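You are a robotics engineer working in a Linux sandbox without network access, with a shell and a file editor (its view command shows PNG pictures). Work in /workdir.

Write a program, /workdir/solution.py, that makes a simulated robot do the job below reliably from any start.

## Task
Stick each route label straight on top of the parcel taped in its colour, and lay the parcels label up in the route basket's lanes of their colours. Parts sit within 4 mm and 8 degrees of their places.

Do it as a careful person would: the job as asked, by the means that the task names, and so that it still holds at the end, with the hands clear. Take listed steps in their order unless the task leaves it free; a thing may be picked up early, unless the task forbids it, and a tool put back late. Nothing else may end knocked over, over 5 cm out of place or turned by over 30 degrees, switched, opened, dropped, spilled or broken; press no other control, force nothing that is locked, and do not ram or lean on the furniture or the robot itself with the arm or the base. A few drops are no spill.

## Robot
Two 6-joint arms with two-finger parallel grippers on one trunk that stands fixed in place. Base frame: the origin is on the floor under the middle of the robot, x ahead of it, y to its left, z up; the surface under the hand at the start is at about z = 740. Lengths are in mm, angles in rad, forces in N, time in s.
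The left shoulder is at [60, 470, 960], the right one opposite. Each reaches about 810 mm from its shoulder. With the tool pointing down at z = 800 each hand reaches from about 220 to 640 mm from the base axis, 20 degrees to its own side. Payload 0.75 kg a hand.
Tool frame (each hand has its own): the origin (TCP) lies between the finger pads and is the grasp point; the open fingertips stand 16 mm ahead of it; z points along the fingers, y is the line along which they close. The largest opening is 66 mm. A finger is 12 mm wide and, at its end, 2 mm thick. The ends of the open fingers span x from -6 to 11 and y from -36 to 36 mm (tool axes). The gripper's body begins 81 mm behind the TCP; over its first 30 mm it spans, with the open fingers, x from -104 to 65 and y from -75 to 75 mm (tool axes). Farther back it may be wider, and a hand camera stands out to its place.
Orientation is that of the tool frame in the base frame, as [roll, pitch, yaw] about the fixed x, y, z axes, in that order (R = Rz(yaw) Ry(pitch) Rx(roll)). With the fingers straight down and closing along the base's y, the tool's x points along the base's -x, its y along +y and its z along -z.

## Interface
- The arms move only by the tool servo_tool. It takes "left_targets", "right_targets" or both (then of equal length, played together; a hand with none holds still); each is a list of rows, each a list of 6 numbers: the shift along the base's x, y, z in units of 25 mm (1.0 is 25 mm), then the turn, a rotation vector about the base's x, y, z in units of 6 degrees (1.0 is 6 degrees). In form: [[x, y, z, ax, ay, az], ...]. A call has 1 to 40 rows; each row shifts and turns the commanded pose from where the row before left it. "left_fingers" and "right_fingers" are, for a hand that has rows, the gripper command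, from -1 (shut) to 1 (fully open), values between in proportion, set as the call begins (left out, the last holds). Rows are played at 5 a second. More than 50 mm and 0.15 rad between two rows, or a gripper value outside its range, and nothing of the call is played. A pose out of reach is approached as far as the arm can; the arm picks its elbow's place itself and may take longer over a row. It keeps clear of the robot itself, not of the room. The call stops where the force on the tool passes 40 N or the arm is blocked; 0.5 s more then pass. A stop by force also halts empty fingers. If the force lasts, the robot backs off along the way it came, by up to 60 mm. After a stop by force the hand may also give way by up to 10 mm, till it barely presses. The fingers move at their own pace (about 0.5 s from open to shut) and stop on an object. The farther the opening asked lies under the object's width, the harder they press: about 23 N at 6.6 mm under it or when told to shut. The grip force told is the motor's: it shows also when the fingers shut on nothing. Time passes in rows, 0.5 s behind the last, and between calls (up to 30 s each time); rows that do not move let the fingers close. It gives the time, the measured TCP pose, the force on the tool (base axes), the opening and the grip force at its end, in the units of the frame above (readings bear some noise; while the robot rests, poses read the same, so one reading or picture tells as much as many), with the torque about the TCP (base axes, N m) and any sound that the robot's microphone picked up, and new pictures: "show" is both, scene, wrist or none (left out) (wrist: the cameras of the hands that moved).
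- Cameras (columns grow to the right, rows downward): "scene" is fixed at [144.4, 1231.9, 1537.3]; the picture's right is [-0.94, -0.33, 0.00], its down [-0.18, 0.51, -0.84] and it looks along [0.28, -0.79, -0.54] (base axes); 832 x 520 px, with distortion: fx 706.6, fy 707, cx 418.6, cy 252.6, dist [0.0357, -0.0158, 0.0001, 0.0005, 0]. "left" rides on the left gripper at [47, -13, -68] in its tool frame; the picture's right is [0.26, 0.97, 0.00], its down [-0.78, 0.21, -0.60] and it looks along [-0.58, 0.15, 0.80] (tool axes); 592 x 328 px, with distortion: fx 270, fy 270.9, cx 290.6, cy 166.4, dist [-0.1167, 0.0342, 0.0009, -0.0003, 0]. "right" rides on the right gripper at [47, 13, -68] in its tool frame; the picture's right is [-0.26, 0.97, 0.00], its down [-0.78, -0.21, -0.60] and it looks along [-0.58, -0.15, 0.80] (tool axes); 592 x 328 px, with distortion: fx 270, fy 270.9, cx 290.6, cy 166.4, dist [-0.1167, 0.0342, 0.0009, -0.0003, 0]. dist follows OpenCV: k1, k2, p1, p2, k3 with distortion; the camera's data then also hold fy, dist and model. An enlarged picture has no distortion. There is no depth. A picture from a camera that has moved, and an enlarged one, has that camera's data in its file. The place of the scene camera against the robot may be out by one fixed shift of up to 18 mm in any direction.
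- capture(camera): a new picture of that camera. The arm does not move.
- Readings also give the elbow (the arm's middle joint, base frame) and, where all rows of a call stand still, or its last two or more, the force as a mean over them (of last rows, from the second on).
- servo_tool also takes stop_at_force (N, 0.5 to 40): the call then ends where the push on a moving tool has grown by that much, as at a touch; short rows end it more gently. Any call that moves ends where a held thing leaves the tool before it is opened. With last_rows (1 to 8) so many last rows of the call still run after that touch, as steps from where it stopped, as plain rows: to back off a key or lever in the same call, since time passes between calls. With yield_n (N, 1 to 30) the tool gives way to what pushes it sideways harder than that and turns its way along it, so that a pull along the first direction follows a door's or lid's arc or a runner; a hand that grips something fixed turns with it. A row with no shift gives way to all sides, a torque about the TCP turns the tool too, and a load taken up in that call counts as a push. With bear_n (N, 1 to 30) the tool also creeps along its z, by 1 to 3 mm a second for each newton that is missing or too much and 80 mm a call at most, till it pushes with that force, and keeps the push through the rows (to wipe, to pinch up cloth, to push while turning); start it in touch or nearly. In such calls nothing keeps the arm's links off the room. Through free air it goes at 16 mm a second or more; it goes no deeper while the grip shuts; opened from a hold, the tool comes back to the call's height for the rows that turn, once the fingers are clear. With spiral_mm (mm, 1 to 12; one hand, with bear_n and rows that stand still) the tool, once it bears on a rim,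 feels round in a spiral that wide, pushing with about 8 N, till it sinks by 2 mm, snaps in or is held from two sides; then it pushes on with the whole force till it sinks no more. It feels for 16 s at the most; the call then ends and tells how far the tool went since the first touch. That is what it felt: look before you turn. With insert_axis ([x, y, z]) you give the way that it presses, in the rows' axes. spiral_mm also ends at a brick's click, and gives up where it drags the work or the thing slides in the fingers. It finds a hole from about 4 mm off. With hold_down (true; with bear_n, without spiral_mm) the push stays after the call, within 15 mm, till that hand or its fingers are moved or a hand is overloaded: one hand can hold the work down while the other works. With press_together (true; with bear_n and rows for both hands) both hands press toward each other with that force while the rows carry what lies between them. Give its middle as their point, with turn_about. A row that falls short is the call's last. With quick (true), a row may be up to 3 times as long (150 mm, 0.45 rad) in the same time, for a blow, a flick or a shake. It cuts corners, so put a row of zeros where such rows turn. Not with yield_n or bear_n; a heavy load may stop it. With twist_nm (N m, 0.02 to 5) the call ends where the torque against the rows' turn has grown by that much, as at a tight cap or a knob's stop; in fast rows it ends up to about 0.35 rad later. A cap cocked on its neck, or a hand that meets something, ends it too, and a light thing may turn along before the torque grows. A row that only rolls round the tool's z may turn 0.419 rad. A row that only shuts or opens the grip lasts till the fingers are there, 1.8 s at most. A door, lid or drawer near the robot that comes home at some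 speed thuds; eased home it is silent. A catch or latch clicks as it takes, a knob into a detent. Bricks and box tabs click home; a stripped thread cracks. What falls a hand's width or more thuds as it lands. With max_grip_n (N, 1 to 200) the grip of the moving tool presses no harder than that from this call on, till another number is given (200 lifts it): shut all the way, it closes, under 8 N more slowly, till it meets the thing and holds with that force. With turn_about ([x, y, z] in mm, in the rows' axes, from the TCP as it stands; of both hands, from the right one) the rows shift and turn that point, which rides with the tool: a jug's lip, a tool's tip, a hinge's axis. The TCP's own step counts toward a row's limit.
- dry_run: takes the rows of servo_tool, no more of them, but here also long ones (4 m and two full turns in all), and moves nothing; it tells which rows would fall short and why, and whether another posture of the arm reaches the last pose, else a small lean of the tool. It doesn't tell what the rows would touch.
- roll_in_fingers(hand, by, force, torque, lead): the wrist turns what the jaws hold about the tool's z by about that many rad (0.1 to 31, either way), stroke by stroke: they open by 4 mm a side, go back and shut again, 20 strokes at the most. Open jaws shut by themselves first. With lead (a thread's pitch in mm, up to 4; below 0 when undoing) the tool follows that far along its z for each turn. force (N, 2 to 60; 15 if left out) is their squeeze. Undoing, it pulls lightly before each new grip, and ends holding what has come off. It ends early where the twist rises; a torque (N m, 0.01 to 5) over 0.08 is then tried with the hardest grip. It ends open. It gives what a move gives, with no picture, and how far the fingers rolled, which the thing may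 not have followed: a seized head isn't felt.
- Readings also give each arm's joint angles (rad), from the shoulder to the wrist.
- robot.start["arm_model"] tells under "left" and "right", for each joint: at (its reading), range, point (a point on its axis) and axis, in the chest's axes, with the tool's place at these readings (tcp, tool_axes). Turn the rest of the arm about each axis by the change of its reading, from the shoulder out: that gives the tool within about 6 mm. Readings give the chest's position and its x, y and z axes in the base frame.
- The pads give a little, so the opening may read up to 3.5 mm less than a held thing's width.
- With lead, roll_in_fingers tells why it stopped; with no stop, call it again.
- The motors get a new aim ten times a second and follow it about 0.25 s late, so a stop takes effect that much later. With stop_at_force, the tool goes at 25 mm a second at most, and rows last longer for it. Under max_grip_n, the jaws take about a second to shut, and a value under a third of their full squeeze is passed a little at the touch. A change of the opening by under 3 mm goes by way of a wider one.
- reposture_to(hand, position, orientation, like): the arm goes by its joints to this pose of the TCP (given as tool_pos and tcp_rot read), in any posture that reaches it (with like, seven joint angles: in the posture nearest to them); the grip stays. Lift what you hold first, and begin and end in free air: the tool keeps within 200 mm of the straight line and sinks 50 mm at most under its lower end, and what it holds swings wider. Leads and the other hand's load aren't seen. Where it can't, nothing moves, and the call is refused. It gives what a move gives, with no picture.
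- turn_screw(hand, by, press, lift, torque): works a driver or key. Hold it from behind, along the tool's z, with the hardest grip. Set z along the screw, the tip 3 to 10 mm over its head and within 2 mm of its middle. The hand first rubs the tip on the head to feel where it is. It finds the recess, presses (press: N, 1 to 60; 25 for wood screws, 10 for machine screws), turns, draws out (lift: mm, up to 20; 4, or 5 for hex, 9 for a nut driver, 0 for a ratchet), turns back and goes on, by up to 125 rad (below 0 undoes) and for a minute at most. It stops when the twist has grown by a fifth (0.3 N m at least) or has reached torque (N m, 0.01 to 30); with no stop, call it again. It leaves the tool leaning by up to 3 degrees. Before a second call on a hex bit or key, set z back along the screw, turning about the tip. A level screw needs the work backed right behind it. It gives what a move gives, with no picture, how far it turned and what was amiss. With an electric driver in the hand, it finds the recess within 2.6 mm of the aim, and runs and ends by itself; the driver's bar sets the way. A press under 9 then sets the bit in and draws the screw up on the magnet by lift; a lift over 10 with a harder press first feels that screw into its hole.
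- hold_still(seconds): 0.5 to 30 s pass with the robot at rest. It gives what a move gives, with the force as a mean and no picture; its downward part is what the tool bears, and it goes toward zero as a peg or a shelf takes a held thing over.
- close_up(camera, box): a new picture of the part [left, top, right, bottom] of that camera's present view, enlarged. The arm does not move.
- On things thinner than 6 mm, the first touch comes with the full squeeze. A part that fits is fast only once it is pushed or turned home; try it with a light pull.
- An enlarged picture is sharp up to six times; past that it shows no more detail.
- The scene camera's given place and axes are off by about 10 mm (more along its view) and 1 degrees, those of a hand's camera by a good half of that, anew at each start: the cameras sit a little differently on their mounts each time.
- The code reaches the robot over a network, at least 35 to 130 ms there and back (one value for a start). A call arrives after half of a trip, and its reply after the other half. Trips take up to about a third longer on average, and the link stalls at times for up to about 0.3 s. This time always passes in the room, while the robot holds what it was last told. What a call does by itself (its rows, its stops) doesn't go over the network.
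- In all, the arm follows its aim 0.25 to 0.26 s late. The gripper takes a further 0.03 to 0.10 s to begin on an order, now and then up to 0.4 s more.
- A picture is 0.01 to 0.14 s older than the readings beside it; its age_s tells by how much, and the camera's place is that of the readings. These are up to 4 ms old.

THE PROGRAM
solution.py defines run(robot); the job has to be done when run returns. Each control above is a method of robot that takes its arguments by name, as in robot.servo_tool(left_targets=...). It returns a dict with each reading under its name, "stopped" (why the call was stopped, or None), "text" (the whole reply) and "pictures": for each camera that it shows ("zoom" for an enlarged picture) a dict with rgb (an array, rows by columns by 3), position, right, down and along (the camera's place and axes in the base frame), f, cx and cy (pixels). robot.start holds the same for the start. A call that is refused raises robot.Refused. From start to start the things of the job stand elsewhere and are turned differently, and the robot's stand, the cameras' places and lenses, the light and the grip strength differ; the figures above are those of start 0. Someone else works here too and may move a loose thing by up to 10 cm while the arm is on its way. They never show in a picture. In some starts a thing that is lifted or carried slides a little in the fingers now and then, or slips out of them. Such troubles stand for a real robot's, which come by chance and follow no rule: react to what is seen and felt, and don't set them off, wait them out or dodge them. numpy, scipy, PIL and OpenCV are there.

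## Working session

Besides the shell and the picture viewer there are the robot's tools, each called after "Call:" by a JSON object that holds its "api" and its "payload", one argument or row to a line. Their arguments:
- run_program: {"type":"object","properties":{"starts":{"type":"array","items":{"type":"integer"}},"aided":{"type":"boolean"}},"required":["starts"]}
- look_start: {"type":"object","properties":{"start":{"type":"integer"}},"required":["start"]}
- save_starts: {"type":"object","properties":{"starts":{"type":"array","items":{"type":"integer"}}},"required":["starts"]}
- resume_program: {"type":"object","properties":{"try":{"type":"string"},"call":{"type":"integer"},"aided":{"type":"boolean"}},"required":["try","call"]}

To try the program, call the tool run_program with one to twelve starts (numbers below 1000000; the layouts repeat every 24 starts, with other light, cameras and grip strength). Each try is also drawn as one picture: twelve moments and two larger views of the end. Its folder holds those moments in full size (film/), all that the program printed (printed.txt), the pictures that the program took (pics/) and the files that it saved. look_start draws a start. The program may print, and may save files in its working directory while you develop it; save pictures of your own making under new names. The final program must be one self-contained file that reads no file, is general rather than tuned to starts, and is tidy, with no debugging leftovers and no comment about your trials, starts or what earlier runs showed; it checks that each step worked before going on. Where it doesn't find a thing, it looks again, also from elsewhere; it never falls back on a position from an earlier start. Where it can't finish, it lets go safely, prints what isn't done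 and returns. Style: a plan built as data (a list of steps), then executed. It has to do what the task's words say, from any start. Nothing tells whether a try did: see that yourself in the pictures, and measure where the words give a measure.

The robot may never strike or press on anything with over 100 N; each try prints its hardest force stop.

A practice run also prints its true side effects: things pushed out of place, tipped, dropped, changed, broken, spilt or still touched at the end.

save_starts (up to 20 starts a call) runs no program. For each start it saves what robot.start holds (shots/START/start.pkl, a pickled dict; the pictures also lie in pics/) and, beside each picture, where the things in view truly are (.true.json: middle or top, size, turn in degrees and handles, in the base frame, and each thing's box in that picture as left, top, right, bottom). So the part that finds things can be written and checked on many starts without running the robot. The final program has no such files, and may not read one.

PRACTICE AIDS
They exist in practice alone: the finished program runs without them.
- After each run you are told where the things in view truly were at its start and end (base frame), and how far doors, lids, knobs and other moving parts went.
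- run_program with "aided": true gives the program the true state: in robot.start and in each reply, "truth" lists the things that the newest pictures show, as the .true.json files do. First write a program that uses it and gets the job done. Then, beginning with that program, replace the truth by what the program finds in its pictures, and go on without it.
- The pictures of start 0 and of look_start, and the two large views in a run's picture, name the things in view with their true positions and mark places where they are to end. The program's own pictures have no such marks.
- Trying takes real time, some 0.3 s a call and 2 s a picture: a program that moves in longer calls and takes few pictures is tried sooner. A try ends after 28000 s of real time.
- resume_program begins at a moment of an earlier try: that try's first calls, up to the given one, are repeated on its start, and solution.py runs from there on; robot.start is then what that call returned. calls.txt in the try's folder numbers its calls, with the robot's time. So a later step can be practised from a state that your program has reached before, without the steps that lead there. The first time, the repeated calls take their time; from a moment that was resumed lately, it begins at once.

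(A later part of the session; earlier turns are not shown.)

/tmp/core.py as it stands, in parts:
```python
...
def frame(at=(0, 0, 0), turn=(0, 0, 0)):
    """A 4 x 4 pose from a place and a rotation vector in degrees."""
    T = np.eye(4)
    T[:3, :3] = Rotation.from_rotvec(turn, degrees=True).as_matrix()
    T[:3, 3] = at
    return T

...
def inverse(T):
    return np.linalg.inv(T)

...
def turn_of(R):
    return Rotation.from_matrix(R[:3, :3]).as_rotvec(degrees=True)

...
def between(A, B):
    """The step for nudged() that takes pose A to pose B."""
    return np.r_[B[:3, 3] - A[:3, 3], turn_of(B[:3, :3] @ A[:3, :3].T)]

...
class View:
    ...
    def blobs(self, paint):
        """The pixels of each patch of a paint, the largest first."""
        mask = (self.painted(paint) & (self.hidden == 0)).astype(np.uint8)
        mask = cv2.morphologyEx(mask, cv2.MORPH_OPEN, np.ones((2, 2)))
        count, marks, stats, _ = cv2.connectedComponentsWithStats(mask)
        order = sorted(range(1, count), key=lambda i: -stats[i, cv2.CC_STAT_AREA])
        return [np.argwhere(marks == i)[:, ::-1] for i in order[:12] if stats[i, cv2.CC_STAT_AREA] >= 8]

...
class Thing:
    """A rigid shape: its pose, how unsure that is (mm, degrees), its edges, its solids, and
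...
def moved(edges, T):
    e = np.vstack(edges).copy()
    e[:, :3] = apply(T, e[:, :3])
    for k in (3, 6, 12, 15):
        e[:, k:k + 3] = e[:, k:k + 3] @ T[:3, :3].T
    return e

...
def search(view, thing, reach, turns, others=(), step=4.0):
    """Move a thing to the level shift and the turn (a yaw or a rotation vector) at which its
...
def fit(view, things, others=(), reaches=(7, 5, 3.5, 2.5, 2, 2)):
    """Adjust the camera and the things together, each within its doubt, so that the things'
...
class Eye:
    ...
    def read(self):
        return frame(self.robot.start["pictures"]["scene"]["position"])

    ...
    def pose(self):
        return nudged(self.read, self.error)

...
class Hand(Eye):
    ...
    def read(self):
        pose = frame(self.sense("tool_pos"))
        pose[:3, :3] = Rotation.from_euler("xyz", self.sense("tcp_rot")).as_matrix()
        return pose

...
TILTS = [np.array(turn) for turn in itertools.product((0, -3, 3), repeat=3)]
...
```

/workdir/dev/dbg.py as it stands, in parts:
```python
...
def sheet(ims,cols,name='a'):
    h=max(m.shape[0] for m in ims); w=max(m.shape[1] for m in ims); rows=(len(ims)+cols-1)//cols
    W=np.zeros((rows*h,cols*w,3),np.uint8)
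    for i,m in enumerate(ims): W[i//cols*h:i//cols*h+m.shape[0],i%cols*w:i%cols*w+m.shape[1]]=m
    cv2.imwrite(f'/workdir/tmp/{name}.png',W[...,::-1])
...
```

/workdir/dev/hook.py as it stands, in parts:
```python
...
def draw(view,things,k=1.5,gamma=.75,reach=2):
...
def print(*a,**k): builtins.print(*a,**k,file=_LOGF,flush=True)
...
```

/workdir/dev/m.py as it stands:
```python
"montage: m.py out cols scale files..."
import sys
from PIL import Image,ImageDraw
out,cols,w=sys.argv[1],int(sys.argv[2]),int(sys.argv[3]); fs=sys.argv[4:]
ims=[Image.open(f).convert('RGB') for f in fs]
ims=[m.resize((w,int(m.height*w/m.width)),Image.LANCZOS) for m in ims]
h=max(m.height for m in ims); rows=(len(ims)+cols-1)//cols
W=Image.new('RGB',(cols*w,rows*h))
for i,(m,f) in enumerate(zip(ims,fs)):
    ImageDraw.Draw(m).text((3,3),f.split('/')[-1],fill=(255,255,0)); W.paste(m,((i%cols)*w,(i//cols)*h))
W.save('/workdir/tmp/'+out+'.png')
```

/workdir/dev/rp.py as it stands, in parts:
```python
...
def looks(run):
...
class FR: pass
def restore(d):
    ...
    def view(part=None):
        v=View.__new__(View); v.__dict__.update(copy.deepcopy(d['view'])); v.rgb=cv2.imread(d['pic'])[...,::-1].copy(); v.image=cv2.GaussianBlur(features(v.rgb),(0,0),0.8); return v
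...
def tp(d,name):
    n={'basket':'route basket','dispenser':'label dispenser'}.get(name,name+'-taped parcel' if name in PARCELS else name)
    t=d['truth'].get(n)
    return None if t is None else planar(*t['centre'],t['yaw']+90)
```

Call:
{"api": "run_program", "payload": {
  "starts": [6,7,10,17,44,41,34,40,35,29,38,47],
  "aided": true
}}

```text
start 6: the program ran to its end; ended at 930 s after 684 calls; force stops 0; side effects: none; picture: runs/042_start6/film.png
truly, at the start (base frame, mm): route basket middle [506.0, 315.0, 787.0], turned -94.0 degrees; red-taped parcel middle [340.0, 108.0, 765.0], turned -167.0 degrees; red route label middle [540.0, -56.0, 815.0], turned -107.0 degrees; yellow-taped parcel middle [332.0, 514.0, 761.0], turned -164.0 degrees; yellow route label middle [486.0, -230.0, 815.0], turned -107.0 degrees; green-taped parcel middle [386.0, -29.0, 768.0], turned -32.0 degrees; green route label middle [558.0, 3.0, 815.0], turned -107.0 degrees; purple-taped parcel middle [317.0, 234.0, 763.0], turned -120.0 degrees; purple route label middle [504.0, -172.0, 815.0], turned -107.0 degrees; orange-taped parcel middle [324.0, 378.0, 766.0], turned 71.0 degrees; orange route label middle [522.0, -114.0, 815.0], turned -107.0 degrees; label dispenser middle [555.0, -124.0, 777.0], turned -107.0 degrees
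truly, at the end (base frame, mm): route basket middle [506.0, 315.0, 787.0], turned -94.0 degrees; red-taped parcel middle [516.0, 462.0, 769.0], turned 87.0 degrees; red route label middle [516.0, 461.0, 794.0], turned -93.0 degrees; yellow-taped parcel middle [511.0, 388.0, 765.0], turned 86.0 degrees; yellow route label middle [511.0, 388.0, 786.0], turned -93.0 degrees; green-taped parcel middle [506.0, 315.0, 772.0], turned -94.0 degrees; green route label middle [505.0, 314.0, 800.0], turned -93.0 degrees; purple-taped parcel middle [502.0, 242.0, 767.0], turned 86.0 degrees; purple route label middle [502.0, 242.0, 790.0], turned -94.0 degrees; orange-taped parcel middle [497.0, 167.0, 770.0], turned -93.0 degrees; orange route label middle [496.0, 168.0, 798.0], turned -93.0 degrees; leaflet middle [781.0, 264.0, 873.0], turned -89.0 degrees; label dispenser middle [556.0, -124.0, 777.0], turned -107.0 degrees; track roller middle [525.0, -535.0, 762.0], turned 90.0 degrees; track roller middle [525.0, -578.0, 762.0], turned 90.0 degrees; plaster box middle [505.0, 680.0, 751.0], turned 5.0 degrees
truly, parts that move: brown folding box left front ear turns from 90 (shut) to 0 (open) degrees: -0 at the start, -0 to -0 on the way, -0 at the end; brown folding box left side turns from 90 (shut) to 0 (open) degrees: -0 at the start, -0 to -0 on the way, -0 at the end; brown folding box inner wall turns from 90 (shut) to 0 (open) degrees: -0 at the start, -0 to -0 on the way, -0 at the end; brown folding box wall top turns from 90 (shut) to 0 (open) degrees: -0 at the start, -0 to -0 on the way, -0 at the end
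wall 1242 red L0,-1,-0 P-0,-1,1 yel L0,-0,1 P-0,-1,0 gre L-1,-1,1 P0,0,0 pur L0,-0,0 P1,1,0 ora L-1,1,-0 P1,-0,1

start 7: the program ran to its end; ended at 922 s after 672 calls; force stops 0; side effects: none; picture: runs/042_start7/film.png
truly, at the start (base frame, mm): route basket middle [559.0, 351.0, 787.0], turned -87.0 degrees; red-taped parcel middle [373.0, 199.0, 765.0], turned -81.0 degrees; red route label middle [507.0, -50.0, 815.0], turned -94.0 degrees; yellow-taped parcel middle [346.0, 433.0, 761.0], turned -93.0 degrees; yellow route label middle [494.0, -232.0, 815.0], turned -94.0 degrees; green-taped parcel middle [374.0, -55.0, 768.0], turned -119.0 degrees; green route label middle [511.0, 11.0, 815.0], turned -94.0 degrees; purple-taped parcel middle [391.0, 315.0, 763.0], turned -73.0 degrees; purple route label middle [499.0, -172.0, 815.0], turned -94.0 degrees; orange-taped parcel middle [349.0, 85.0, 766.0], turned 91.0 degrees; orange route label middle [503.0, -111.0, 815.0], turned -94.0 degrees; label dispenser middle [538.0, -113.0, 777.0], turned -94.0 degrees
truly, at the end (base frame, mm): route basket middle [559.0, 351.0, 787.0], turned -87.0 degrees; red-taped parcel middle [552.0, 498.0, 769.0], turned -87.0 degrees; red route label middle [552.0, 498.0, 794.0], turned -87.0 degrees; yellow-taped parcel middle [555.0, 424.0, 765.0], turned 93.0 degrees; yellow route label middle [555.0, 425.0, 786.0], turned -87.0 degrees; green-taped parcel middle [560.0, 351.0, 772.0], turned 93.0 degrees; green route label middle [560.0, 351.0, 800.0], turned -87.0 degrees; purple-taped parcel middle [565.0, 278.0, 767.0], turned -87.0 degrees; purple route label middle [565.0, 278.0, 790.0], turned -87.0 degrees; orange-taped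 parcel middle [567.0, 203.0, 770.0], turned -87.0 degrees; orange route label middle [567.0, 203.0, 797.0], turned -88.0 degrees; leaflet middle [787.0, 258.0, 873.0], turned -93.0 degrees; label dispenser middle [540.0, -113.0, 777.0], turned -94.0 degrees; track roller middle [525.0, -535.0, 762.0], turned 90.0 degrees; plaster box middle [505.0, 680.0, 751.0], turned 5.0 degrees; track roller middle [525.0, -578.0, 762.0], turned 90.0 degrees
truly, parts that move: brown folding box inner wall turns from 90 (shut) to 0 (open) degrees: -0 at the start, -0 to -0 on the way, -0 at the end; brown folding box right front ear turns from 90 (shut) to 0 (open) degrees: -0 at the start, -0 to -0 on the way, -0 at the end
wall 1213 red L0,0,0 P1,-1,0 yel L0,1,0 P-0,-1,0 gre L0,0,0 P1,-0,0 pur L0,0,0 P2,1,0 ora L0,0,-1 P0,-0,0

start 10: the program ran to its end; ended at 958 s after 693 calls; force stops 0; side effects: none; picture: runs/042_start10/film.png
truly, at the start (base frame, mm): route basket middle [550.0, 348.0, 787.0], turned 82.0 degrees; red-taped parcel middle [318.0, -60.0, 765.0], turned -84.0 degrees; red route label middle [558.0, -23.0, 815.0], turned -100.0 degrees; yellow-taped parcel middle [354.0, 481.0, 761.0], turned -56.0 degrees; yellow route label middle [527.0, -203.0, 815.0], turned -100.0 degrees; green-taped parcel middle [335.0, 53.0, 768.0], turned -174.0 degrees; green route label middle [569.0, 37.0, 815.0], turned -100.0 degrees; purple-taped parcel middle [341.0, 185.0, 763.0], turned -10.0 degrees; purple route label middle [537.0, -143.0, 815.0], turned -100.0 degrees; orange-taped parcel middle [315.0, 304.0, 766.0], turned -91.0 degrees; orange route label middle [548.0, -83.0, 815.0], turned -100.0 degrees; label dispenser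 middle [582.0, -89.0, 777.0], turned -100.0 degrees; leaflet middle [801.0, 179.0, 873.0], turned -87.0 degrees
truly, at the end (base frame, mm): route basket middle [550.0, 348.0, 787.0], turned 82.0 degrees; red-taped parcel middle [530.0, 202.0, 769.0], turned 82.0 degrees; red route label middle [532.0, 203.0, 794.0], turned 82.0 degrees; yellow-taped parcel middle [541.0, 275.0, 765.0], turned 82.0 degrees; yellow route label middle [541.0, 275.0, 786.0], turned 82.0 degrees; green-taped parcel middle [549.0, 350.0, 772.0], turned -98.0 degrees; green route label middle [551.0, 350.0, 800.0], turned 82.0 degrees; purple-taped parcel middle [559.0, 421.0, 767.0], turned 83.0 degrees; purple route label middle [560.0, 423.0, 790.0], turned 83.0 degrees; orange-taped parcel middle [570.0, 497.0, 770.0], turned 82.0 degrees; orange route label middle [572.0, 496.0, 797.0], turned 82.0 degrees; leaflet middle [801.0, 179.0, 873.0], turned -87.0 degrees; track roller middle [525.0, -485.0, 762.0], turned 90.0 degrees; label dispenser middle [584.0, -89.0, 777.0], turned -100.0 degrees; track roller middle [525.0, -528.0, 762.0], turned 90.0 degrees; brake roller middle [525.0, -565.0, 762.0], turned 90.0 degrees
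truly, parts that move: brown folding box left front ear turns from 90 (shut) to 0 (open) degrees: -0 at the start, -0 to -0 on the way, -0 at the end; brown folding box left side turns from 90 (shut) to 0 (open) degrees: -0 at the start, -0 to -0 on the way, -0 at the end; brown folding box inner wall turns from 90 (shut) to 0 (open) degrees: -0 at the start, -0 to -0 on the way, -0 at the end
wall 1298 red L-2,-1,0 P-1,-1,0 yel L-0,0,0 P-1,-0,0 gre L-2,-0,-0 P1,-2,0 pur L-1,-2,-0 P1,0,1 ora L-2,1,0 P1,-2,0

start 17: the program ran to its end; ended at 971 s after 743 calls; force stops 0; side effects: none; picture: runs/042_start17/film.png
truly, at the start (base frame, mm): route basket middle [562.0, 254.0, 787.0], turned 75.0 degrees; red-taped parcel middle [381.0, -59.0, 765.0], turned 169.0 degrees; red route label middle [553.0, -116.0, 815.0], turned -81.0 degrees; yellow-taped parcel middle [300.0, 491.0, 761.0], turned 20.0 degrees; yellow route label middle [581.0, -296.0, 815.0], turned -81.0 degrees; green-taped parcel middle [472.0, -94.0, 768.0], turned 171.0 degrees; green route label middle [544.0, -55.0, 815.0], turned -81.0 degrees; purple-taped parcel middle [338.0, 212.0, 763.0], turned -62.0 degrees; purple route label middle [572.0, -236.0, 815.0], turned -81.0 degrees; orange-taped parcel middle [339.0, 345.0, 766.0], turned -91.0 degrees; orange route label middle [563.0, -176.0, 815.0], turned -81.0 degrees; label dispenser middle [597.0, -171.0, 777.0], turned -81.0 degrees
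truly, at the end (base frame, mm): route basket middle [562.0, 253.0, 787.0], turned 75.0 degrees; red-taped parcel middle [523.0, 112.0, 769.0], turned -105.0 degrees; red route label middle [523.0, 112.0, 794.0], turned 75.0 degrees; yellow-taped parcel middle [543.0, 181.0, 765.0], turned 75.0 degrees; yellow route label middle [543.0, 180.0, 786.0], turned 75.0 degrees; green-taped parcel middle [562.0, 255.0, 772.0], turned -105.0 degrees; green route label middle [562.0, 255.0, 800.0], turned 74.0 degrees; purple-taped parcel middle [583.0, 326.0, 767.0], turned 75.0 degrees; purple route label middle [582.0, 325.0, 790.0], turned 75.0 degrees; orange-taped parcel middle [601.0, 397.0, 770.0], turned -105.0 degrees; orange route label middle [602.0, 399.0, 797.0], turned 75.0 degrees; leaflet middle [819.0, 150.0, 873.0], turned -90.0 degrees; label dispenser middle [600.0, -170.0, 777.0], turned -81.0 degrees; track roller middle [525.0, -585.0, 762.0], turned 90.0 degrees; plaster box middle [505.0, 630.0, 751.0], turned 5.0 degrees; track roller middle [525.0, -628.0, 762.0], turned 90.0 degrees
truly, parts that move: brown folding box inner wall turns from 90 (shut) to 0 (open) degrees: -0 at the start, -0 to -0 on the way, -0 at the end; brown folding box wall top turns from 90 (shut) to 0 (open) degrees: -0 at the start, -0 to -0 on the way, -0 at the end; brown folding box front wall turns from 90 (shut) to 0 (open) degrees: -0 at the start, -0 to -0 on the way, -0 at the end; brown folding box right front ear turns from 90 (shut) to 0 (open) degrees: -0 at the start, -0 to -0 on the way, -0 at the end; brown folding box left front ear turns from 90 (shut) to 0 (open) degrees: -0 at the start, -0 to -0 on the way, -0 at the end
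wall 1306 red L-0,-0,-0 P1,-2,0 yel L-0,1,0 P-0,0,0 gre L-0,0,-1 P1,-2,0 pur L1,1,0 P-1,-2,0 ora L-0,-2,-0 P-0,-1,0

start 44: the program ran to its end; ended at 156 s after 112 calls; force stops 0; side effects: none; picture: runs/042_start44/film.png
truly, at the start (base frame, mm): route basket middle [557.0, 293.0, 787.0], turned -95.0 degrees; red-taped parcel middle [328.0, 130.0, 765.0], turned -79.0 degrees; red route label middle [398.0, -52.0, 815.0], turned -84.0 degrees; yellow-taped parcel middle [360.0, 487.0, 761.0], turned 156.0 degrees; yellow route label middle [415.0, -234.0, 815.0], turned -84.0 degrees; green-taped parcel middle [314.0, 17.0, 768.0], turned 178.0 degrees; green route label middle [392.0, 9.0, 815.0], turned -84.0 degrees; purple-taped parcel middle [349.0, 226.0, 763.0], turned -104.0 degrees; purple route label middle [409.0, -173.0, 815.0], turned -84.0 degrees; orange-taped parcel middle [345.0, 359.0, 766.0], turned -100.0 degrees; orange route label middle [403.0, -112.0, 815.0], turned -84.0 degrees; label dispenser middle [438.0, -109.0, 777.0], turned -84.0 degrees
truly, at the end (base frame, mm): route basket middle [557.0, 292.0, 787.0], turned -95.0 degrees; red-taped parcel middle [567.0, 434.0, 769.0], turned -95.0 degrees; red route label middle [398.0, -52.0, 815.0], turned -84.0 degrees; yellow-taped parcel middle [394.0, 135.0, 761.0], turned 104.0 degrees; yellow route label middle [415.0, -234.0, 815.0], turned -84.0 degrees; green-taped parcel middle [314.0, 17.0, 768.0], turned 178.0 degrees; green route label middle [392.0, 9.0, 815.0], turned -84.0 degrees; purple-taped parcel middle [349.0, 226.0, 763.0], turned -104.0 degrees; purple route label middle [409.0, -173.0, 815.0], turned -84.0 degrees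; orange-taped parcel middle [345.0, 359.0, 766.0], turned -100.0 degrees; orange route label middle [403.0, -112.0, 815.0], turned -84.0 degrees; label dispenser middle [438.0, -109.0, 777.0], turned -84.0 degrees; track roller middle [525.0, -535.0, 762.0], turned 90.0 degrees; track roller middle [525.0, -578.0, 762.0], turned 90.0 degrees; brake roller middle [525.0, -615.0, 762.0], turned 90.0 degrees; roller rest middle [525.0, -618.0, 746.0], turned -90.0 degrees
truly, parts that move: brown folding box inner wall turns from 90 (shut) to 0 (open) degrees: -0 at the start, -0 to -0 on the way, -0 at the end; brown folding box wall top turns from 90 (shut) to 0 (open) degrees: -0 at the start, -0 to -0 on the way, -0 at the end
peel ('yellow',) L18: the right camera does not see the yellow label where it was
peel ('yellow',) L21: the right camera does not see the yellow label where it was
peel ('yellow',) L23: the right camera does not see the yellow label where it was
peel ('yellow',) L25: the yellow label has been moved
peel ('yellow',) L27: the right camera does not see the yellow label where it was
wall 296 red P-2,-6,0 yel gre pur ora

start 41: the program ran to its end; ended at 1069 s after 754 calls; force stops 0; side effects: none; picture: runs/042_start41/film.png
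truly, at the start (base frame, mm): route basket middle [562.0, 254.0, 787.0], turned 75.0 degrees; red-taped parcel middle [381.0, -58.0, 765.0], turned 169.0 degrees; red route label middle [553.0, -115.0, 815.0], turned -81.0 degrees; yellow-taped parcel middle [300.0, 491.0, 761.0], turned 20.0 degrees; yellow route label middle [581.0, -296.0, 815.0], turned -81.0 degrees; green-taped parcel middle [472.0, -94.0, 768.0], turned 171.0 degrees; green route label middle [544.0, -55.0, 815.0], turned -81.0 degrees; purple-taped parcel middle [338.0, 212.0, 763.0], turned -62.0 degrees; purple route label middle [572.0, -236.0, 815.0], turned -81.0 degrees; orange-taped parcel middle [339.0, 345.0, 766.0], turned -91.0 degrees; orange route label middle [563.0, -176.0, 815.0], turned -81.0 degrees; label dispenser middle [597.0, -170.0, 777.0], turned -81.0 degrees
truly, at the end (base frame, mm): route basket middle [562.0, 254.0, 787.0], turned 75.0 degrees; red-taped parcel middle [523.0, 110.0, 769.0], turned -105.0 degrees; red route label middle [524.0, 110.0, 794.0], turned 74.0 degrees; yellow-taped parcel middle [543.0, 182.0, 765.0], turned 75.0 degrees; yellow route label middle [544.0, 182.0, 786.0], turned 75.0 degrees; green-taped parcel middle [563.0, 255.0, 772.0], turned -106.0 degrees; green route label middle [563.0, 255.0, 800.0], turned 75.0 degrees; purple-taped parcel middle [581.0, 325.0, 767.0], turned 75.0 degrees; purple route label middle [581.0, 326.0, 790.0], turned 75.0 degrees; orange-taped parcel middle [600.0, 398.0, 770.0], turned -105.0 degrees; orange route label middle [600.0, 397.0, 797.0], turned 75.0 degrees; leaflet middle [819.0, 150.0, 873.0], turned -90.0 degrees; label dispenser middle [600.0, -169.0, 777.0], turned -81.0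 degrees; track roller middle [525.0, -585.0, 762.0], turned 90.0 degrees; track roller middle [525.0, -628.0, 762.0], turned 90.0 degrees; plaster box middle [505.0, 630.0, 751.0], turned 5.0 degrees
truly, parts that move: brown folding box inner wall turns from 90 (shut) to 0 (open) degrees: -0 at the start, -0 to -0 on the way, -0 at the end; brown folding box wall top turns from 90 (shut) to 0 (open) degrees: -0 at the start, -0 to -0 on the way, -0 at the end; brown folding box left front ear turns from 90 (shut) to 0 (open) degrees: -0 at the start, -0 to -0 on the way, -0 at the end
fetch ('red',) L73: the left camera does not see the red where it was
wall 1424 red L-1,-0,-1 P0,1,0 yel L-1,-0,0 P-0,0,0 gre L0,0,1 P-1,-1,-1 pur L0,-1,0 P0,1,0 ora L-0,1,-0 P1,-1,0

start 34: the program ran to its end; ended at 1023 s after 751 calls; force stops 0; side effects: none; picture: runs/042_start34/film.png
truly, at the start (base frame, mm): route basket middle [550.0, 349.0, 787.0], turned 82.0 degrees; red-taped parcel middle [318.0, -60.0, 765.0], turned -84.0 degrees; red route label middle [558.0, -23.0, 815.0], turned -100.0 degrees; yellow-taped parcel middle [354.0, 481.0, 761.0], turned -56.0 degrees; yellow route label middle [527.0, -203.0, 815.0], turned -100.0 degrees; green-taped parcel middle [335.0, 53.0, 768.0], turned -174.0 degrees; green route label middle [569.0, 37.0, 815.0], turned -100.0 degrees; purple-taped parcel middle [341.0, 185.0, 763.0], turned -10.0 degrees; purple route label middle [537.0, -143.0, 815.0], turned -100.0 degrees; orange-taped parcel middle [315.0, 305.0, 766.0], turned -91.0 degrees; orange route label middle [548.0, -83.0, 815.0], turned -100.0 degrees; track roller middle [525.0, -657.0, 762.0], turned 90.0 degrees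; track roller middle [525.0, -614.0, 762.0], turned 90.0 degrees; brake roller middle [525.0, -565.0, 762.0], turned 90.0 degrees; roller rest middle [525.0, -568.0, 746.0], turned -90.0 degrees; track roller middle [525.0, -528.0, 762.0], turned 90.0 degrees
truly, at the end (base frame, mm): route basket middle [550.0, 349.0, 787.0], turned 82.0 degrees; red-taped parcel middle [529.0, 202.0, 769.0], turned -98.0 degrees; red route label middle [530.0, 202.0, 794.0], turned 82.0 degrees; yellow-taped parcel middle [541.0, 275.0, 765.0], turned 82.0 degrees; yellow route label middle [541.0, 276.0, 786.0], turned 82.0 degrees; green-taped parcel middle [551.0, 348.0, 772.0], turned -98.0 degrees; green route label middle [551.0, 346.0, 800.0], turned 82.0 degrees; purple-taped parcel middle [559.0, 423.0, 767.0], turned 82.0 degrees; purple route label middle [560.0, 423.0, 790.0], turned 82.0 degrees; orange-taped parcel middle [570.0, 496.0, 770.0], turned -98.0 degrees; orange route label middle [570.0, 494.0, 797.0], turned 82.0 degrees; leaflet middle [801.0, 180.0, 873.0], turned -87.0 degrees; track roller middle [525.0, -485.0, 762.0], turned 90.0 degrees; track roller middle [525.0, -528.0, 762.0], turned 90.0 degrees; label dispenser middle [584.0, -89.0, 777.0], turned -100.0 degrees; brake roller middle [525.0, -565.0, 762.0], turned 90.0 degrees
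truly, parts that move: brown folding box left front ear turns from 90 (shut) to 0 (open) degrees: -0 at the start, -0 to -0 on the way, -0 at the end; brown folding box left side turns from 90 (shut) to 0 (open) degrees: -0 at the start, -0 to -0 on the way, -0 at the end; brown folding box inner wall turns from 90 (shut) to 0 (open) degrees: -0 at the start, -0 to -0 on the way, -0 at the end; brown folding box wall top turns from 90 (shut) to 0 (open) degrees: -0 at the start, -0 to -0 on the way, -0 at the end
wall 1328 red L-1,-0,-0 P0,0,0 yel L0,-1,0 P-1,1,0 gre L-0,2,-0 P-1,1,0 pur L-1,-0,0 P1,-1,0 ora L-0,2,-0 P1,-0,0

start 40: the program ran to its end; ended at 1048 s after 762 calls; force stops 0; side effects: none; picture: runs/042_start40/film.png
truly, at the start (base frame, mm): route basket middle [624.0, 400.0, 787.0], turned 83.0 degrees; red-taped parcel middle [398.0, 101.0, 765.0], turned 10.0 degrees; red route label middle [539.0, -85.0, 815.0], turned -84.0 degrees; yellow-taped parcel middle [435.0, 582.0, 761.0], turned 107.0 degrees; yellow route label middle [559.0, -267.0, 815.0], turned -84.0 degrees; green-taped parcel middle [696.0, 107.0, 768.0], turned 179.0 degrees; green route label middle [533.0, -25.0, 815.0], turned -84.0 degrees; purple-taped parcel middle [344.0, 269.0, 763.0], turned 52.0 degrees; purple route label middle [553.0, -207.0, 815.0], turned -84.0 degrees; orange-taped parcel middle [359.0, 397.0, 766.0], turned 66.0 degrees; orange route label middle [546.0, -146.0, 815.0], turned -84.0 degrees; label dispenser middle [581.0, -142.0, 777.0], turned -84.0 degrees
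truly, at the end (base frame, mm): route basket middle [624.0, 400.0, 787.0], turned 83.0 degrees; red-taped parcel middle [605.0, 255.0, 769.0], turned 82.0 degrees; red route label middle [606.0, 255.0, 794.0], turned 82.0 degrees; yellow-taped parcel middle [614.0, 326.0, 765.0], turned -97.0 degrees; yellow route label middle [614.0, 326.0, 786.0], turned 83.0 degrees; green-taped parcel middle [623.0, 401.0, 772.0], turned 83.0 degrees; green route label middle [625.0, 402.0, 800.0], turned 83.0 degrees; purple-taped parcel middle [634.0, 474.0, 767.0], turned 83.0 degrees; purple route label middle [634.0, 474.0, 790.0], turned 83.0 degrees; orange-taped parcel middle [643.0, 547.0, 770.0], turned 83.0 degrees; orange route label middle [643.0, 546.0, 797.0], turned 82.0 degrees; leaflet middle [855.0, 212.0, 873.0], turned -93.0 degrees; plaster box middle [555.0, 680.0, 751.0], turned 5.0 degrees; label dispenser middle [582.0, -142.0, 777.0], turned -84.0 degrees; track roller middle [575.0, -535.0, 762.0], turned 90.0 degrees; hand cream box middle [405.0, 680.0, 753.0], turned -5.0 degrees
truly, parts that move: brown folding box inner wall turns from 90 (shut) to 0 (open) degrees: -0 at the start, -0 to -0 on the way, -0 at the end; brown folding box wall top turns from 90 (shut) to 0 (open) degrees: -0 at the start, -0 to -0 on the way, -0 at the end; brown folding box left front ear turns from 90 (shut) to 0 (open) degrees: -0 at the start, -0 to -0 on the way, -0 at the end; brown folding box front wall turns from 90 (shut) to 0 (open) degrees: -0 at the start, -0 to -0 on the way, -0 at the end
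fetch ('green',) L146: the green parcel cannot be brought to where both hands reach
wall 1313 red L-1,-0,0 P1,-2,-1 yel L0,0,-0 P1,1,0 gre L-2,-1,-0 P1,-1,0 pur L0,0,-0 P-1,-1,0 ora L-0,1,-1 P-1,-0,0

start 35: the program ran to its end; ended at 1004 s after 731 calls; force stops 0; side effects: none; picture: runs/042_start35/film.png
truly, at the start (base frame, mm): route basket middle [573.0, 210.0, 787.0], turned 92.0 degrees; red-taped parcel middle [387.0, -98.0, 765.0], turned 92.0 degrees; red route label middle [567.0, -123.0, 815.0], turned -73.0 degrees; yellow-taped parcel middle [362.0, 463.0, 761.0], turned -41.0 degrees; yellow route label middle [620.0, -298.0, 815.0], turned -73.0 degrees; green-taped parcel middle [393.0, 28.0, 768.0], turned 84.0 degrees; green route label middle [550.0, -65.0, 815.0], turned -73.0 degrees; purple-taped parcel middle [404.0, 190.0, 763.0], turned -90.0 degrees; purple route label middle [602.0, -240.0, 815.0], turned -73.0 degrees; orange-taped parcel middle [356.0, 284.0, 766.0], turned -74.0 degrees; orange route label middle [585.0, -181.0, 815.0], turned -73.0 degrees
truly, at the end (base frame, mm): route basket middle [573.0, 210.0, 787.0], turned 92.0 degrees; red-taped parcel middle [576.0, 62.0, 769.0], turned -88.0 degrees; red route label middle [576.0, 62.0, 794.0], turned 91.0 degrees; yellow-taped parcel middle [576.0, 135.0, 765.0], turned 92.0 degrees; yellow route label middle [578.0, 135.0, 786.0], turned 90.0 degrees; green-taped parcel middle [573.0, 211.0, 772.0], turned 92.0 degrees; green route label middle [574.0, 212.0, 800.0], turned 91.0 degrees; purple-taped parcel middle [571.0, 284.0, 767.0], turned 92.0 degrees; purple route label middle [573.0, 284.0, 790.0], turned 91.0 degrees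; orange-taped parcel middle [571.0, 358.0, 770.0], turned 91.0 degrees; orange route label middle [571.0, 358.0, 797.0], turned 91.0 degrees; label dispenser middle [622.0, -170.0, 777.0], turned -74.0 degrees; leaflet middle [851.0, 85.0, 873.0], turned -86.0 degrees; track roller middle [575.0, -585.0, 762.0], turned 90.0 degrees
truly, parts that move: brown folding box inner wall turns from 90 (shut) to 0 (open) degrees: -0 at the start, -0 to -0 on the way, -0 at the end; brown folding box wall top turns from 90 (shut) to 0 (open) degrees: -0 at the start, -0 to -0 on the way, -0 at the end; brown folding box left front ear turns from 90 (shut) to 0 (open) degrees: -0 at the start, -0 to -0 on the way, -0 at the end
wall 1365 red L0,0,-1 P2,0,0 yel L-2,0,-2 P-0,1,0 gre L-1,-1,-1 P-0,-1,0 pur L-2,0,-1 P-1,-0,0 ora L0,-0,-0 P-3,0,-1

start 29: the program ran to its end; ended at 908 s after 676 calls; force stops 0; side effects: none; picture: runs/042_start29/film.png
truly, at the start (base frame, mm): route basket middle [611.0, 295.0, 787.0], turned -93.0 degrees; red-taped parcel middle [413.0, 140.0, 765.0], turned -81.0 degrees; red route label middle [444.0, -126.0, 815.0], turned -69.0 degrees; yellow-taped parcel middle [355.0, 507.0, 761.0], turned 163.0 degrees; yellow route label middle [511.0, -296.0, 815.0], turned -69.0 degrees; green-taped parcel middle [323.0, -21.0, 768.0], turned 13.0 degrees; green route label middle [422.0, -69.0, 815.0], turned -69.0 degrees; purple-taped parcel middle [435.0, 376.0, 763.0], turned 76.0 degrees; purple route label middle [489.0, -240.0, 815.0], turned -69.0 degrees; orange-taped parcel middle [377.0, 236.0, 766.0], turned -97.0 degrees; orange route label middle [466.0, -183.0, 815.0], turned -69.0 degrees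; label dispenser middle [499.0, -170.0, 777.0], turned -69.0 degrees; track roller middle [575.0, -585.0, 762.0], turned 90.0 degrees
truly, at the end (base frame, mm): route basket middle [611.0, 295.0, 787.0], turned -93.0 degrees; red-taped parcel middle [620.0, 443.0, 769.0], turned -92.0 degrees; red route label middle [619.0, 443.0, 794.0], turned -92.0 degrees; yellow-taped parcel middle [616.0, 368.0, 765.0], turned 87.0 degrees; yellow route label middle [615.0, 368.0, 786.0], turned -93.0 degrees; green-taped parcel middle [613.0, 294.0, 772.0], turned -93.0 degrees; green route label middle [612.0, 294.0, 800.0], turned -93.0 degrees; purple-taped parcel middle [608.0, 220.0, 767.0], turned -93.0 degrees; purple route label middle [607.0, 218.0, 790.0], turned -92.0 degrees; orange-taped parcel middle [604.0, 148.0, 770.0], turned 87.0 degrees; orange route label middle [604.0, 147.0, 797.0], turned -93.0 degrees; leaflet middle [824.0, 152.0, 873.0], turned -91.0 degrees; label dispenser middle [501.0, -169.0, 777.0], turned -69.0 degrees; plaster box middle [555.0, 630.0, 751.0], turned 5.0 degrees; track roller middle [575.0, -585.0, 762.0], turned 90.0 degrees; hand cream box middle [405.0, 630.0, 753.0], turned -5.0 degrees
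truly, parts that move: brown folding box left side turns from 90 (shut) to 0 (open) degrees: -0 at the start, -0 to -0 on the way, -0 at the end; brown folding box left front ear turns from 90 (shut) to 0 (open) degrees: -0 at the start, -0 to -0 on the way, -0 at the end; brown folding box inner wall turns from 90 (shut) to 0 (open) degrees: -0 at the start, -0 to -0 on the way, -0 at the end; brown folding box wall top turns from 90 (shut) to 0 (open) degrees: -0 at the start, -0 to -0 on the way, -0 at the end
wall 1199 red L-1,-0,-0 P1,0,1 yel L-1,-0,-0 P1,-1,0 gre L-1,-0,-0 P2,-1,0 pur L-1,-2,1 P1,-1,0 ora L0,-1,-0 P1,1,0

start 38: the program ran to its end; ended at 962 s after 673 calls; force stops 0; side effects: none; picture: runs/042_start38/film.png
truly, at the start (base frame, mm): route basket middle [613.0, 279.0, 787.0], turned -106.0 degrees; red-taped parcel middle [356.0, -99.0, 765.0], turned 153.0 degrees; red route label middle [544.0, -95.0, 815.0], turned -110.0 degrees; yellow-taped parcel middle [343.0, 132.0, 761.0], turned -75.0 degrees; yellow route label middle [482.0, -267.0, 815.0], turned -110.0 degrees; green-taped parcel middle [359.0, 27.0, 768.0], turned -109.0 degrees; green route label middle [565.0, -38.0, 815.0], turned -110.0 degrees; purple-taped parcel middle [384.0, 239.0, 763.0], turned -113.0 degrees; purple route label middle [502.0, -210.0, 815.0], turned -110.0 degrees; orange-taped parcel middle [390.0, 387.0, 766.0], turned -64.0 degrees; orange route label middle [523.0, -152.0, 815.0], turned -110.0 degrees; label dispenser middle [556.0, -164.0, 777.0], turned -110.0 degrees
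truly, at the end (base frame, mm): route basket middle [613.0, 279.0, 787.0], turned -106.0 degrees; red-taped parcel middle [653.0, 422.0, 769.0], turned -106.0 degrees; red route label middle [653.0, 423.0, 794.0], turned -106.0 degrees; yellow-taped parcel middle [634.0, 350.0, 765.0], turned -106.0 degrees; yellow route label middle [634.0, 350.0, 786.0], turned -106.0 degrees; green-taped parcel middle [613.0, 279.0, 772.0], turned 74.0 degrees; green route label middle [611.0, 279.0, 800.0], turned -106.0 degrees; purple-taped parcel middle [595.0, 208.0, 767.0], turned 74.0 degrees; purple route label middle [594.0, 207.0, 790.0], turned -105.0 degrees; orange-taped parcel middle [576.0, 135.0, 770.0], turned -106.0 degrees; orange route label middle [574.0, 136.0, 797.0], turned -106.0 degrees; label dispenser middle [557.0, -164.0, 777.0], turned -110.0 degrees; leaflet middle [861.0, 155.0, 873.0], turned -90.0 degrees; track roller middle [575.0, -584.0, 762.0], turned 90.0 degrees
truly, parts that move: brown folding box inner wall turns from 90 (shut) to 0 (open) degrees: -0 at the start, -0 to -0 on the way, -0 at the end; brown folding box wall top turns from 90 (shut) to 0 (open) degrees: -0 at the start, -0 to -0 on the way, -0 at the end; brown folding box front wall turns from 90 (shut) to 0 (open) degrees: -0 at the start, -0 to -0 on the way, -0 at the end
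fetch ('red',) L139: the right hand was held up on its way
wall 1242 red L-0,1,0 P-1,0,0 yel L0,0,0 P1,0,0 gre L-2,-1,-0 P0,0,0 pur L-1,-1,1 P2,1,0 ora L-2,0,0 P4,-1,0

start 47: the program ran to its end; ended at 939 s after 722 calls; force stops 0; side effects: none; picture: runs/042_start47/film.png
truly, at the start (base frame, mm): route basket middle [543.0, 270.0, 787.0], turned -84.0 degrees; red-taped parcel middle [409.0, -49.0, 765.0], turned -98.0 degrees; red route label middle [513.0, -69.0, 815.0], turned -86.0 degrees; yellow-taped parcel middle [386.0, 549.0, 761.0], turned -174.0 degrees; yellow route label middle [525.0, -252.0, 815.0], turned -86.0 degrees; green-taped parcel middle [288.0, 102.0, 768.0], turned 169.0 degrees; green route label middle [509.0, -8.0, 815.0], turned -86.0 degrees; purple-taped parcel middle [387.0, 214.0, 763.0], turned 4.0 degrees; purple route label middle [521.0, -191.0, 815.0], turned -86.0 degrees; orange-taped parcel middle [350.0, 350.0, 766.0], turned -106.0 degrees; orange route label middle [517.0, -130.0, 815.0], turned -86.0 degrees; label dispenser middle [552.0, -128.0, 777.0], turned -86.0 degrees
truly, at the end (base frame, mm): route basket middle [543.0, 270.0, 787.0], turned -84.0 degrees; red-taped parcel middle [528.0, 417.0, 769.0], turned 96.0 degrees; red route label middle [528.0, 418.0, 794.0], turned -84.0 degrees; yellow-taped parcel middle [536.0, 344.0, 765.0], turned 96.0 degrees; yellow route label middle [535.0, 344.0, 786.0], turned -82.0 degrees; green-taped parcel middle [544.0, 270.0, 772.0], turned 96.0 degrees; green route label middle [544.0, 269.0, 800.0], turned -84.0 degrees; purple-taped parcel middle [550.0, 197.0, 767.0], turned -84.0 degrees; purple route label middle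 [550.0, 197.0, 790.0], turned -83.0 degrees; orange-taped parcel middle [558.0, 125.0, 770.0], turned 96.0 degrees; orange route label middle [557.0, 123.0, 797.0], turned -83.0 degrees; plaster box middle [505.0, 680.0, 751.0], turned 5.0 degrees; label dispenser middle [554.0, -127.0, 777.0], turned -86.0 degrees; leaflet middle [799.0, 204.0, 873.0], turned -86.0 degrees; track roller middle [525.0, -535.0, 762.0], turned 90.0 degrees; hand cream box middle [355.0, 680.0, 753.0], turned -5.0 degrees
truly, parts that move: brown folding box inner wall turns from 90 (shut) to 0 (open) degrees: -0 at the start, -0 to -0 on the way, -0 at the end; brown folding box right front ear turns from 90 (shut) to 0 (open) degrees: -0 at the start, -0 to -0 on the way, -0 at the end; brown folding box wall top turns from 90 (shut) to 0 (open) degrees: -0 at the start, -0 to -0 on the way, -0 at the end; brown folding box front wall turns from 90 (shut) to 0 (open) degrees: -0 at the start, -0 to -0 on the way, -0 at the end
file ('orange',) L97: the left hand was held up on its way
wall 1273 red L0,1,-0 P0,-0,0 yel L-1,0,2 P1,0,0 gre L-0,-1,-0 P1,-0,0 pur L0,0,1 P-1,1,0 ora L-1,-2,1 P-0,2,0
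```

```bash
cd /workdir; cat runs/042_start44/log.txt | cut -c1-220; python3 dev/m.py a 3 640 runs/042_start44/L0{18,19,21,23,25,27}_*.jpg
```

```text
== survey t 0.0 c 0 wall 0
 L1 c3 scene missed [] err [ 3.6  2.5  4.6 -0.2  1.1  0.2] bas:386/410~0.87 dis:275/280~0.98 red:90/92~0.97 yel:116/119~0.97 gre:119/119~1.00 pur:100/113~0.76 ora:115/115~1.00
 L2 c5 left missed [] err [-0.1 -5.7  1.1 -3.5 -0.3  0.1] bas:383/392~0.93
 map-truth bas(1,-4,-0.3) dis(1,-5,-0.2) red(-0,-6,0.1) yel(-2,-6,0.8) gre(1,-5,0.8) pur(0,-7,0.5) ora(-0,-6,0.2)
== order t 6.4 c 5 wall 26
['yellow', 'purple', 'red', 'orange', 'green']
== fetch yellow t 6.4 c 5 wall 110
 L3 c6 scene missed [] err [ 3.9  2.1  4.5 -0.2  1.1  0.3] bas:356/373~0.89 red:25/27~0.89 yel:117/119~0.98 pur:100/112~0.76 ora:115/115~1.00
== make_room yellow t 6.4 c 6 wall 124
 L4 c11 left missed [] err [ 0.   0.   3.2 -2.8  1.7  1.4] bas:112/124~0.93 dis:18/18~1.00 red:101/102~0.99 gre:58/62~0.72 pur:65/78~0.66 ora:12/12~1.00
 L5 c14 left missed [] err [ 1.4  0.7  2.1 -2.6  1.2  1.7] bas:19/34~0.56 red:85/86~0.99 gre:38/38~1.00 pur:71/72~0.98 ora:15/15~1.00
      settle 2.0 [ 1.2  1.2 31.8  0.6] -> [ 1.2  1.2 31.8  0.6] 0 F [1.2, -2.0, 2.6]
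 L6 c22 left missed [] err [ 1.4  0.7  2.1 -2.6  1.2  1.7] 
 L7 c24 left missed [] err [ 6.3  4.7  0.2 -2.2  0.8  1.8] bas:72/84~0.85
 L8 c27 left missed [] err [ 6.   4.7 -0.5 -2.3  0.4  1.7] bas:88/92~0.93
      settle 2.5 [-1.   2.6  7.5  0.5] -> [1.7 1.  9.8 0.4] 1 F [2.4, 1.8, 2.0]
 L9 c30 left missed [] err [ 5.3  6.5 -0.3 -2.3  0.1  1.8] bas:89/96~0.87
      settle 4.0 [ 1.9  3.  -0.5  0.3] -> [ 1.9  3.  -0.5  0.3] 0 F [5.0, 0.7, 8.3]
 L10 c34 left missed [] err [ 5.8  7.9 -0.2 -3.1 -0.5  1. ] bas:142/143~0.97 red:93/94~0.95
 L11 c38 left missed [] err [ 3.4  0.8  1.7 -2.  -1.1  2.1] yel:100/100~1.00
 L12 c41 left missed [] err [ 4.1  2.4  1.3 -1.9 -1.1  2.3] yel:89/89~1.00
      settle 2.4 [-0.9  0.8 32.4  0.4] -> [-0.9  0.8 32.4  0.4] 0 F [-4.8, -1.3, 1.3]
 L13 c49 left missed [] err [ 3.3  1.6  1.9 -2.7  1.1  1.8] bas:36/48~0.67 pur:45/49~0.92 ora:26/26~1.00
 L14 c51 left missed [] err [ 3.3  1.8  1.8 -2.7  0.9  1.9] bas:37/45~0.82 pur:35/39~0.78
 L15 c53 left missed [] err [ 3.6  1.7  2.  -2.8  0.9  1.9] bas:21/29~0.72 pur:30/34~0.79
      settle 2.5 [-0.8 -1.2  9.9  0. ] -> [-0.8 -1.2  9.9  0. ] 0 F [-5.4, 5.2, 1.6]
 L16 c55 left missed [] err [ 3.6  1.6  1.8 -2.8  0.9  1.9] pur:27/29~0.85
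      settle 4.0 [ 1.2 -0.4  0.6 -0.6] -> [ 1.2 -0.4  0.6 -0.6] 0 F [-7.6, 6.1, 7.1]
 L17 c59 left missed [] err [ 3.3  2.2  2.2 -2.8  1.1  1.7] bas:95/112~0.63 yel:87/88~0.94 pur:67/69~0.97 ora:23/23~1.00
== peel yellow t 93.7 c 59 wall 216
 L18 c63 right missed ['yellow label'] err [0. 0. 0. 0. 0. 0.] yel:34/49~0.58
!! peel yellow Trouble('the right camera does not see the yellow label where it was') 
== recover t 99.8 c 63 wall 224
 L19 c69 scene missed ['yellow label'] err [ 9.3 14.5  3.7 -0.3  1.1  0.3] bas:323/345~0.89 red:91/91~1.00 yel:29/31~0.81 gre:31/31~1.00 pur:84/98~0.67 ora:115/115~1.00 yel:34/49~0.58
 L20 c73 scene missed [] err [ 8.9 16.6  2.  -0.4  1.2  0.4] bas:128/146~0.98 dis:272/287~0.98 yel:87/87~1.00 gre:139/139~1.00 yel:54/54~1.00
== peel yellow t 115.1 c 73 wall 243
 L21 c78 right missed ['yellow label'] err [0. 0. 0. 0. 0. 0.] yel:34/49~0.58
!! peel yellow Trouble('the right camera does not see the yellow label where it was') 
== recover t 122.4 c 78 wall 251
 L22 c84 scene missed [] err [10.  14.7  2.9 -0.3  1.1  0.3] bas:332/355~0.87 dis:273/287~0.98 red:92/92~1.00 yel:104/106~0.97 gre:139/139~1.00 pur:95/107~0.72 ora:115/115~1.00 yel:54/54~1.00
== peel yellow t 127.8 c 84 wall 259
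 L23 c87 right missed ['yellow label'] err [0. 0. 0. 0. 0. 0.] yel:32/49~0.62
!! peel yellow Trouble('the right camera does not see the yellow label where it was') 
== recover t 130.9 c 87 wall 262
 L24 c93 scene missed [] err [10.9 14.4  3.2 -0.3  1.2  0.3] bas:332/355~0.87 dis:272/287~0.98 red:92/92~1.00 yel:104/106~0.97 gre:139/139~1.00 pur:96/107~0.75 ora:115/115~1.00 yel:54/54~1.00
== peel yellow t 136.6 c 93 wall 270
 L25 c96 right missed [] err [-2.6  0.7 10.6 -0.9  1.5  0.2] yel:29/45~0.52
!! peel yellow Trouble('the yellow label has been moved') 
== recover t 139.6 c 96 wall 274
 L26 c102 scene missed [] err [11.7 14.2  3.5 -0.3  1.3  0.3] bas:333/355~0.88 dis:272/287~0.98 red:92/92~1.00 yel:103/106~0.96 gre:139/139~1.00 pur:96/107~0.75 ora:115/115~1.00 yel:54/54~1.00
== peel yellow t 145.2 c 102 wall 283
 L27 c105 right missed ['yellow label'] err [-2.6  0.7 10.6 -0.9  1.5  0.2] yel:27/47~0.29
!! peel yellow Trouble('the right camera does not see the yellow label where it was') 
== let_go t 148.8 c 105 wall 287
== recover t 148.8 c 105 wall 287
 L28 c111 scene missed [] err [12.3 14.3  3.8 -0.3  1.3  0.3] bas:334/355~0.90 dis:273/287~0.98 red:92/92~1.00 yel:104/106~0.97 gre:139/139~1.00 pur:95/107~0.72 ora:115/115~1.00 yel:54/54~1.00
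== retire t 154.5 c 111 wall 295
The yellow parcel is not done (peel: the right camera does not see the yellow label where it was).
peel ('yellow',) L18: the right camera does not see the yellow label where it was
peel ('yellow',) L21: the right camera does not see the yellow label where it was
peel ('yellow',) L23: the right camera does not see the yellow label where it was
peel ('yellow',) L25: the yellow label has been moved
peel ('yellow',) L27: the right camera does not see the yellow label where it was
wall 296 red P-2,-6,0 yel gre pur ora
```

View /workdir/tmp/a.png

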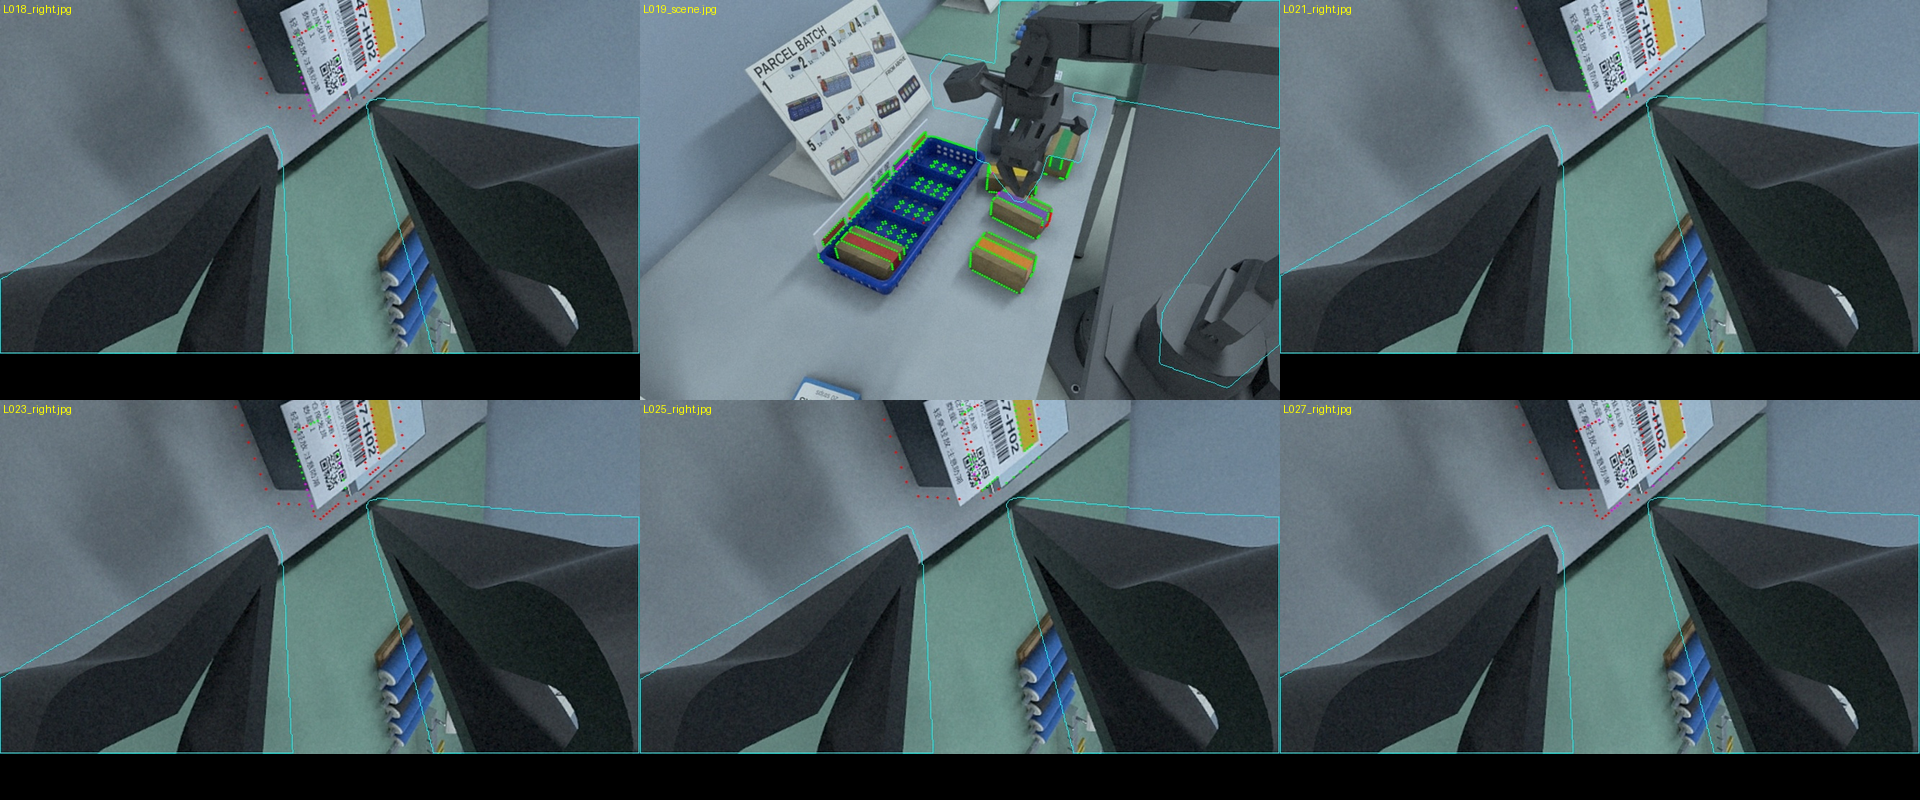

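```bash
cd /workdir; cat > /tmp/t.py <<'E'
exec(open('/workdir/dev/rp.py').read())
L=looks('042_start44'); ims=[]
job,eye=restore(L[18]); name='yellow label'; print(job.things[name].at,tp(L[18],'yellow route label')[:3,3],eye.doubt,eye.lens[:3,3],turn_of(eye.lens))
v=eye.view(); print(v.doubt)
things=[job.things[name],job.things['dispenser']]
ims.append(draw(v,things,k=2)[:260,400:1000])
pivot=frame(v.pivot); together=Thing("all",pivot,[moved([t.edges],inverse(pivot)@t.pose) for t in things])
search(v,together,40,TILTS,[],step=5); print(between(pivot,together.pose))
t=copy.copy(v); t.pose=pivot@inverse(together.pose)@v.pose; t.pivot=(t.pose@inverse(v.mount))[:3,3]
ims.append(draw(t,things,k=2)[:260,400:1000])
for r in ((12,9,7,5,3.5,2.5,2,2),(7,5,3.5,2.5,2,2),(5,3.5,2.5,2,2),(3.5,2.5,2,2)):
    u=copy.copy(t); th=[copy.copy(x) for x in things]; fit(u,th,[],r); print(r,[(x.found,x.sought) for x in th],between(eye.read,u.pose@inverse(v.mount))); ims.append(draw(u,th,k=2)[:260,400:1000])
print([len(b) for b in v.blobs('yellow')])
sheet(ims,3)
E
python3 /tmp/t.py
```

```text
[ 423.  -228.7  815.4] [ 415. -234.  815.] [14.  14.  10.   3.   3.   2.5] [-3.8 -3.6  1.7] [-0.4  0.   0.7]
[14.  14.  10.   3.   3.   2.5]
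[ 0.  0.  0.  0. -3.  3.]
(12, 9, 7, 5, 3.5, 2.5, 2, 2) [(34, 49), (11, 30)] [ 14.   -0.2 -10.4   1.4   4.2  -2.3]
(7, 5, 3.5, 2.5, 2, 2) [(40, 40), (19, 27)] [ 14.5 -10.1  -9.2   0.9   4.4  -3.4]
(5, 3.5, 2.5, 2, 2) [(40, 40), (19, 27)] [ 14.5 -10.1  -9.2   1.    4.4  -3.4]
(3.5, 2.5, 2, 2) [(39, 45), (20, 28)] [12.1 -4.6 -2.3 -0.7  6.1 -4.8]
[1069]
```

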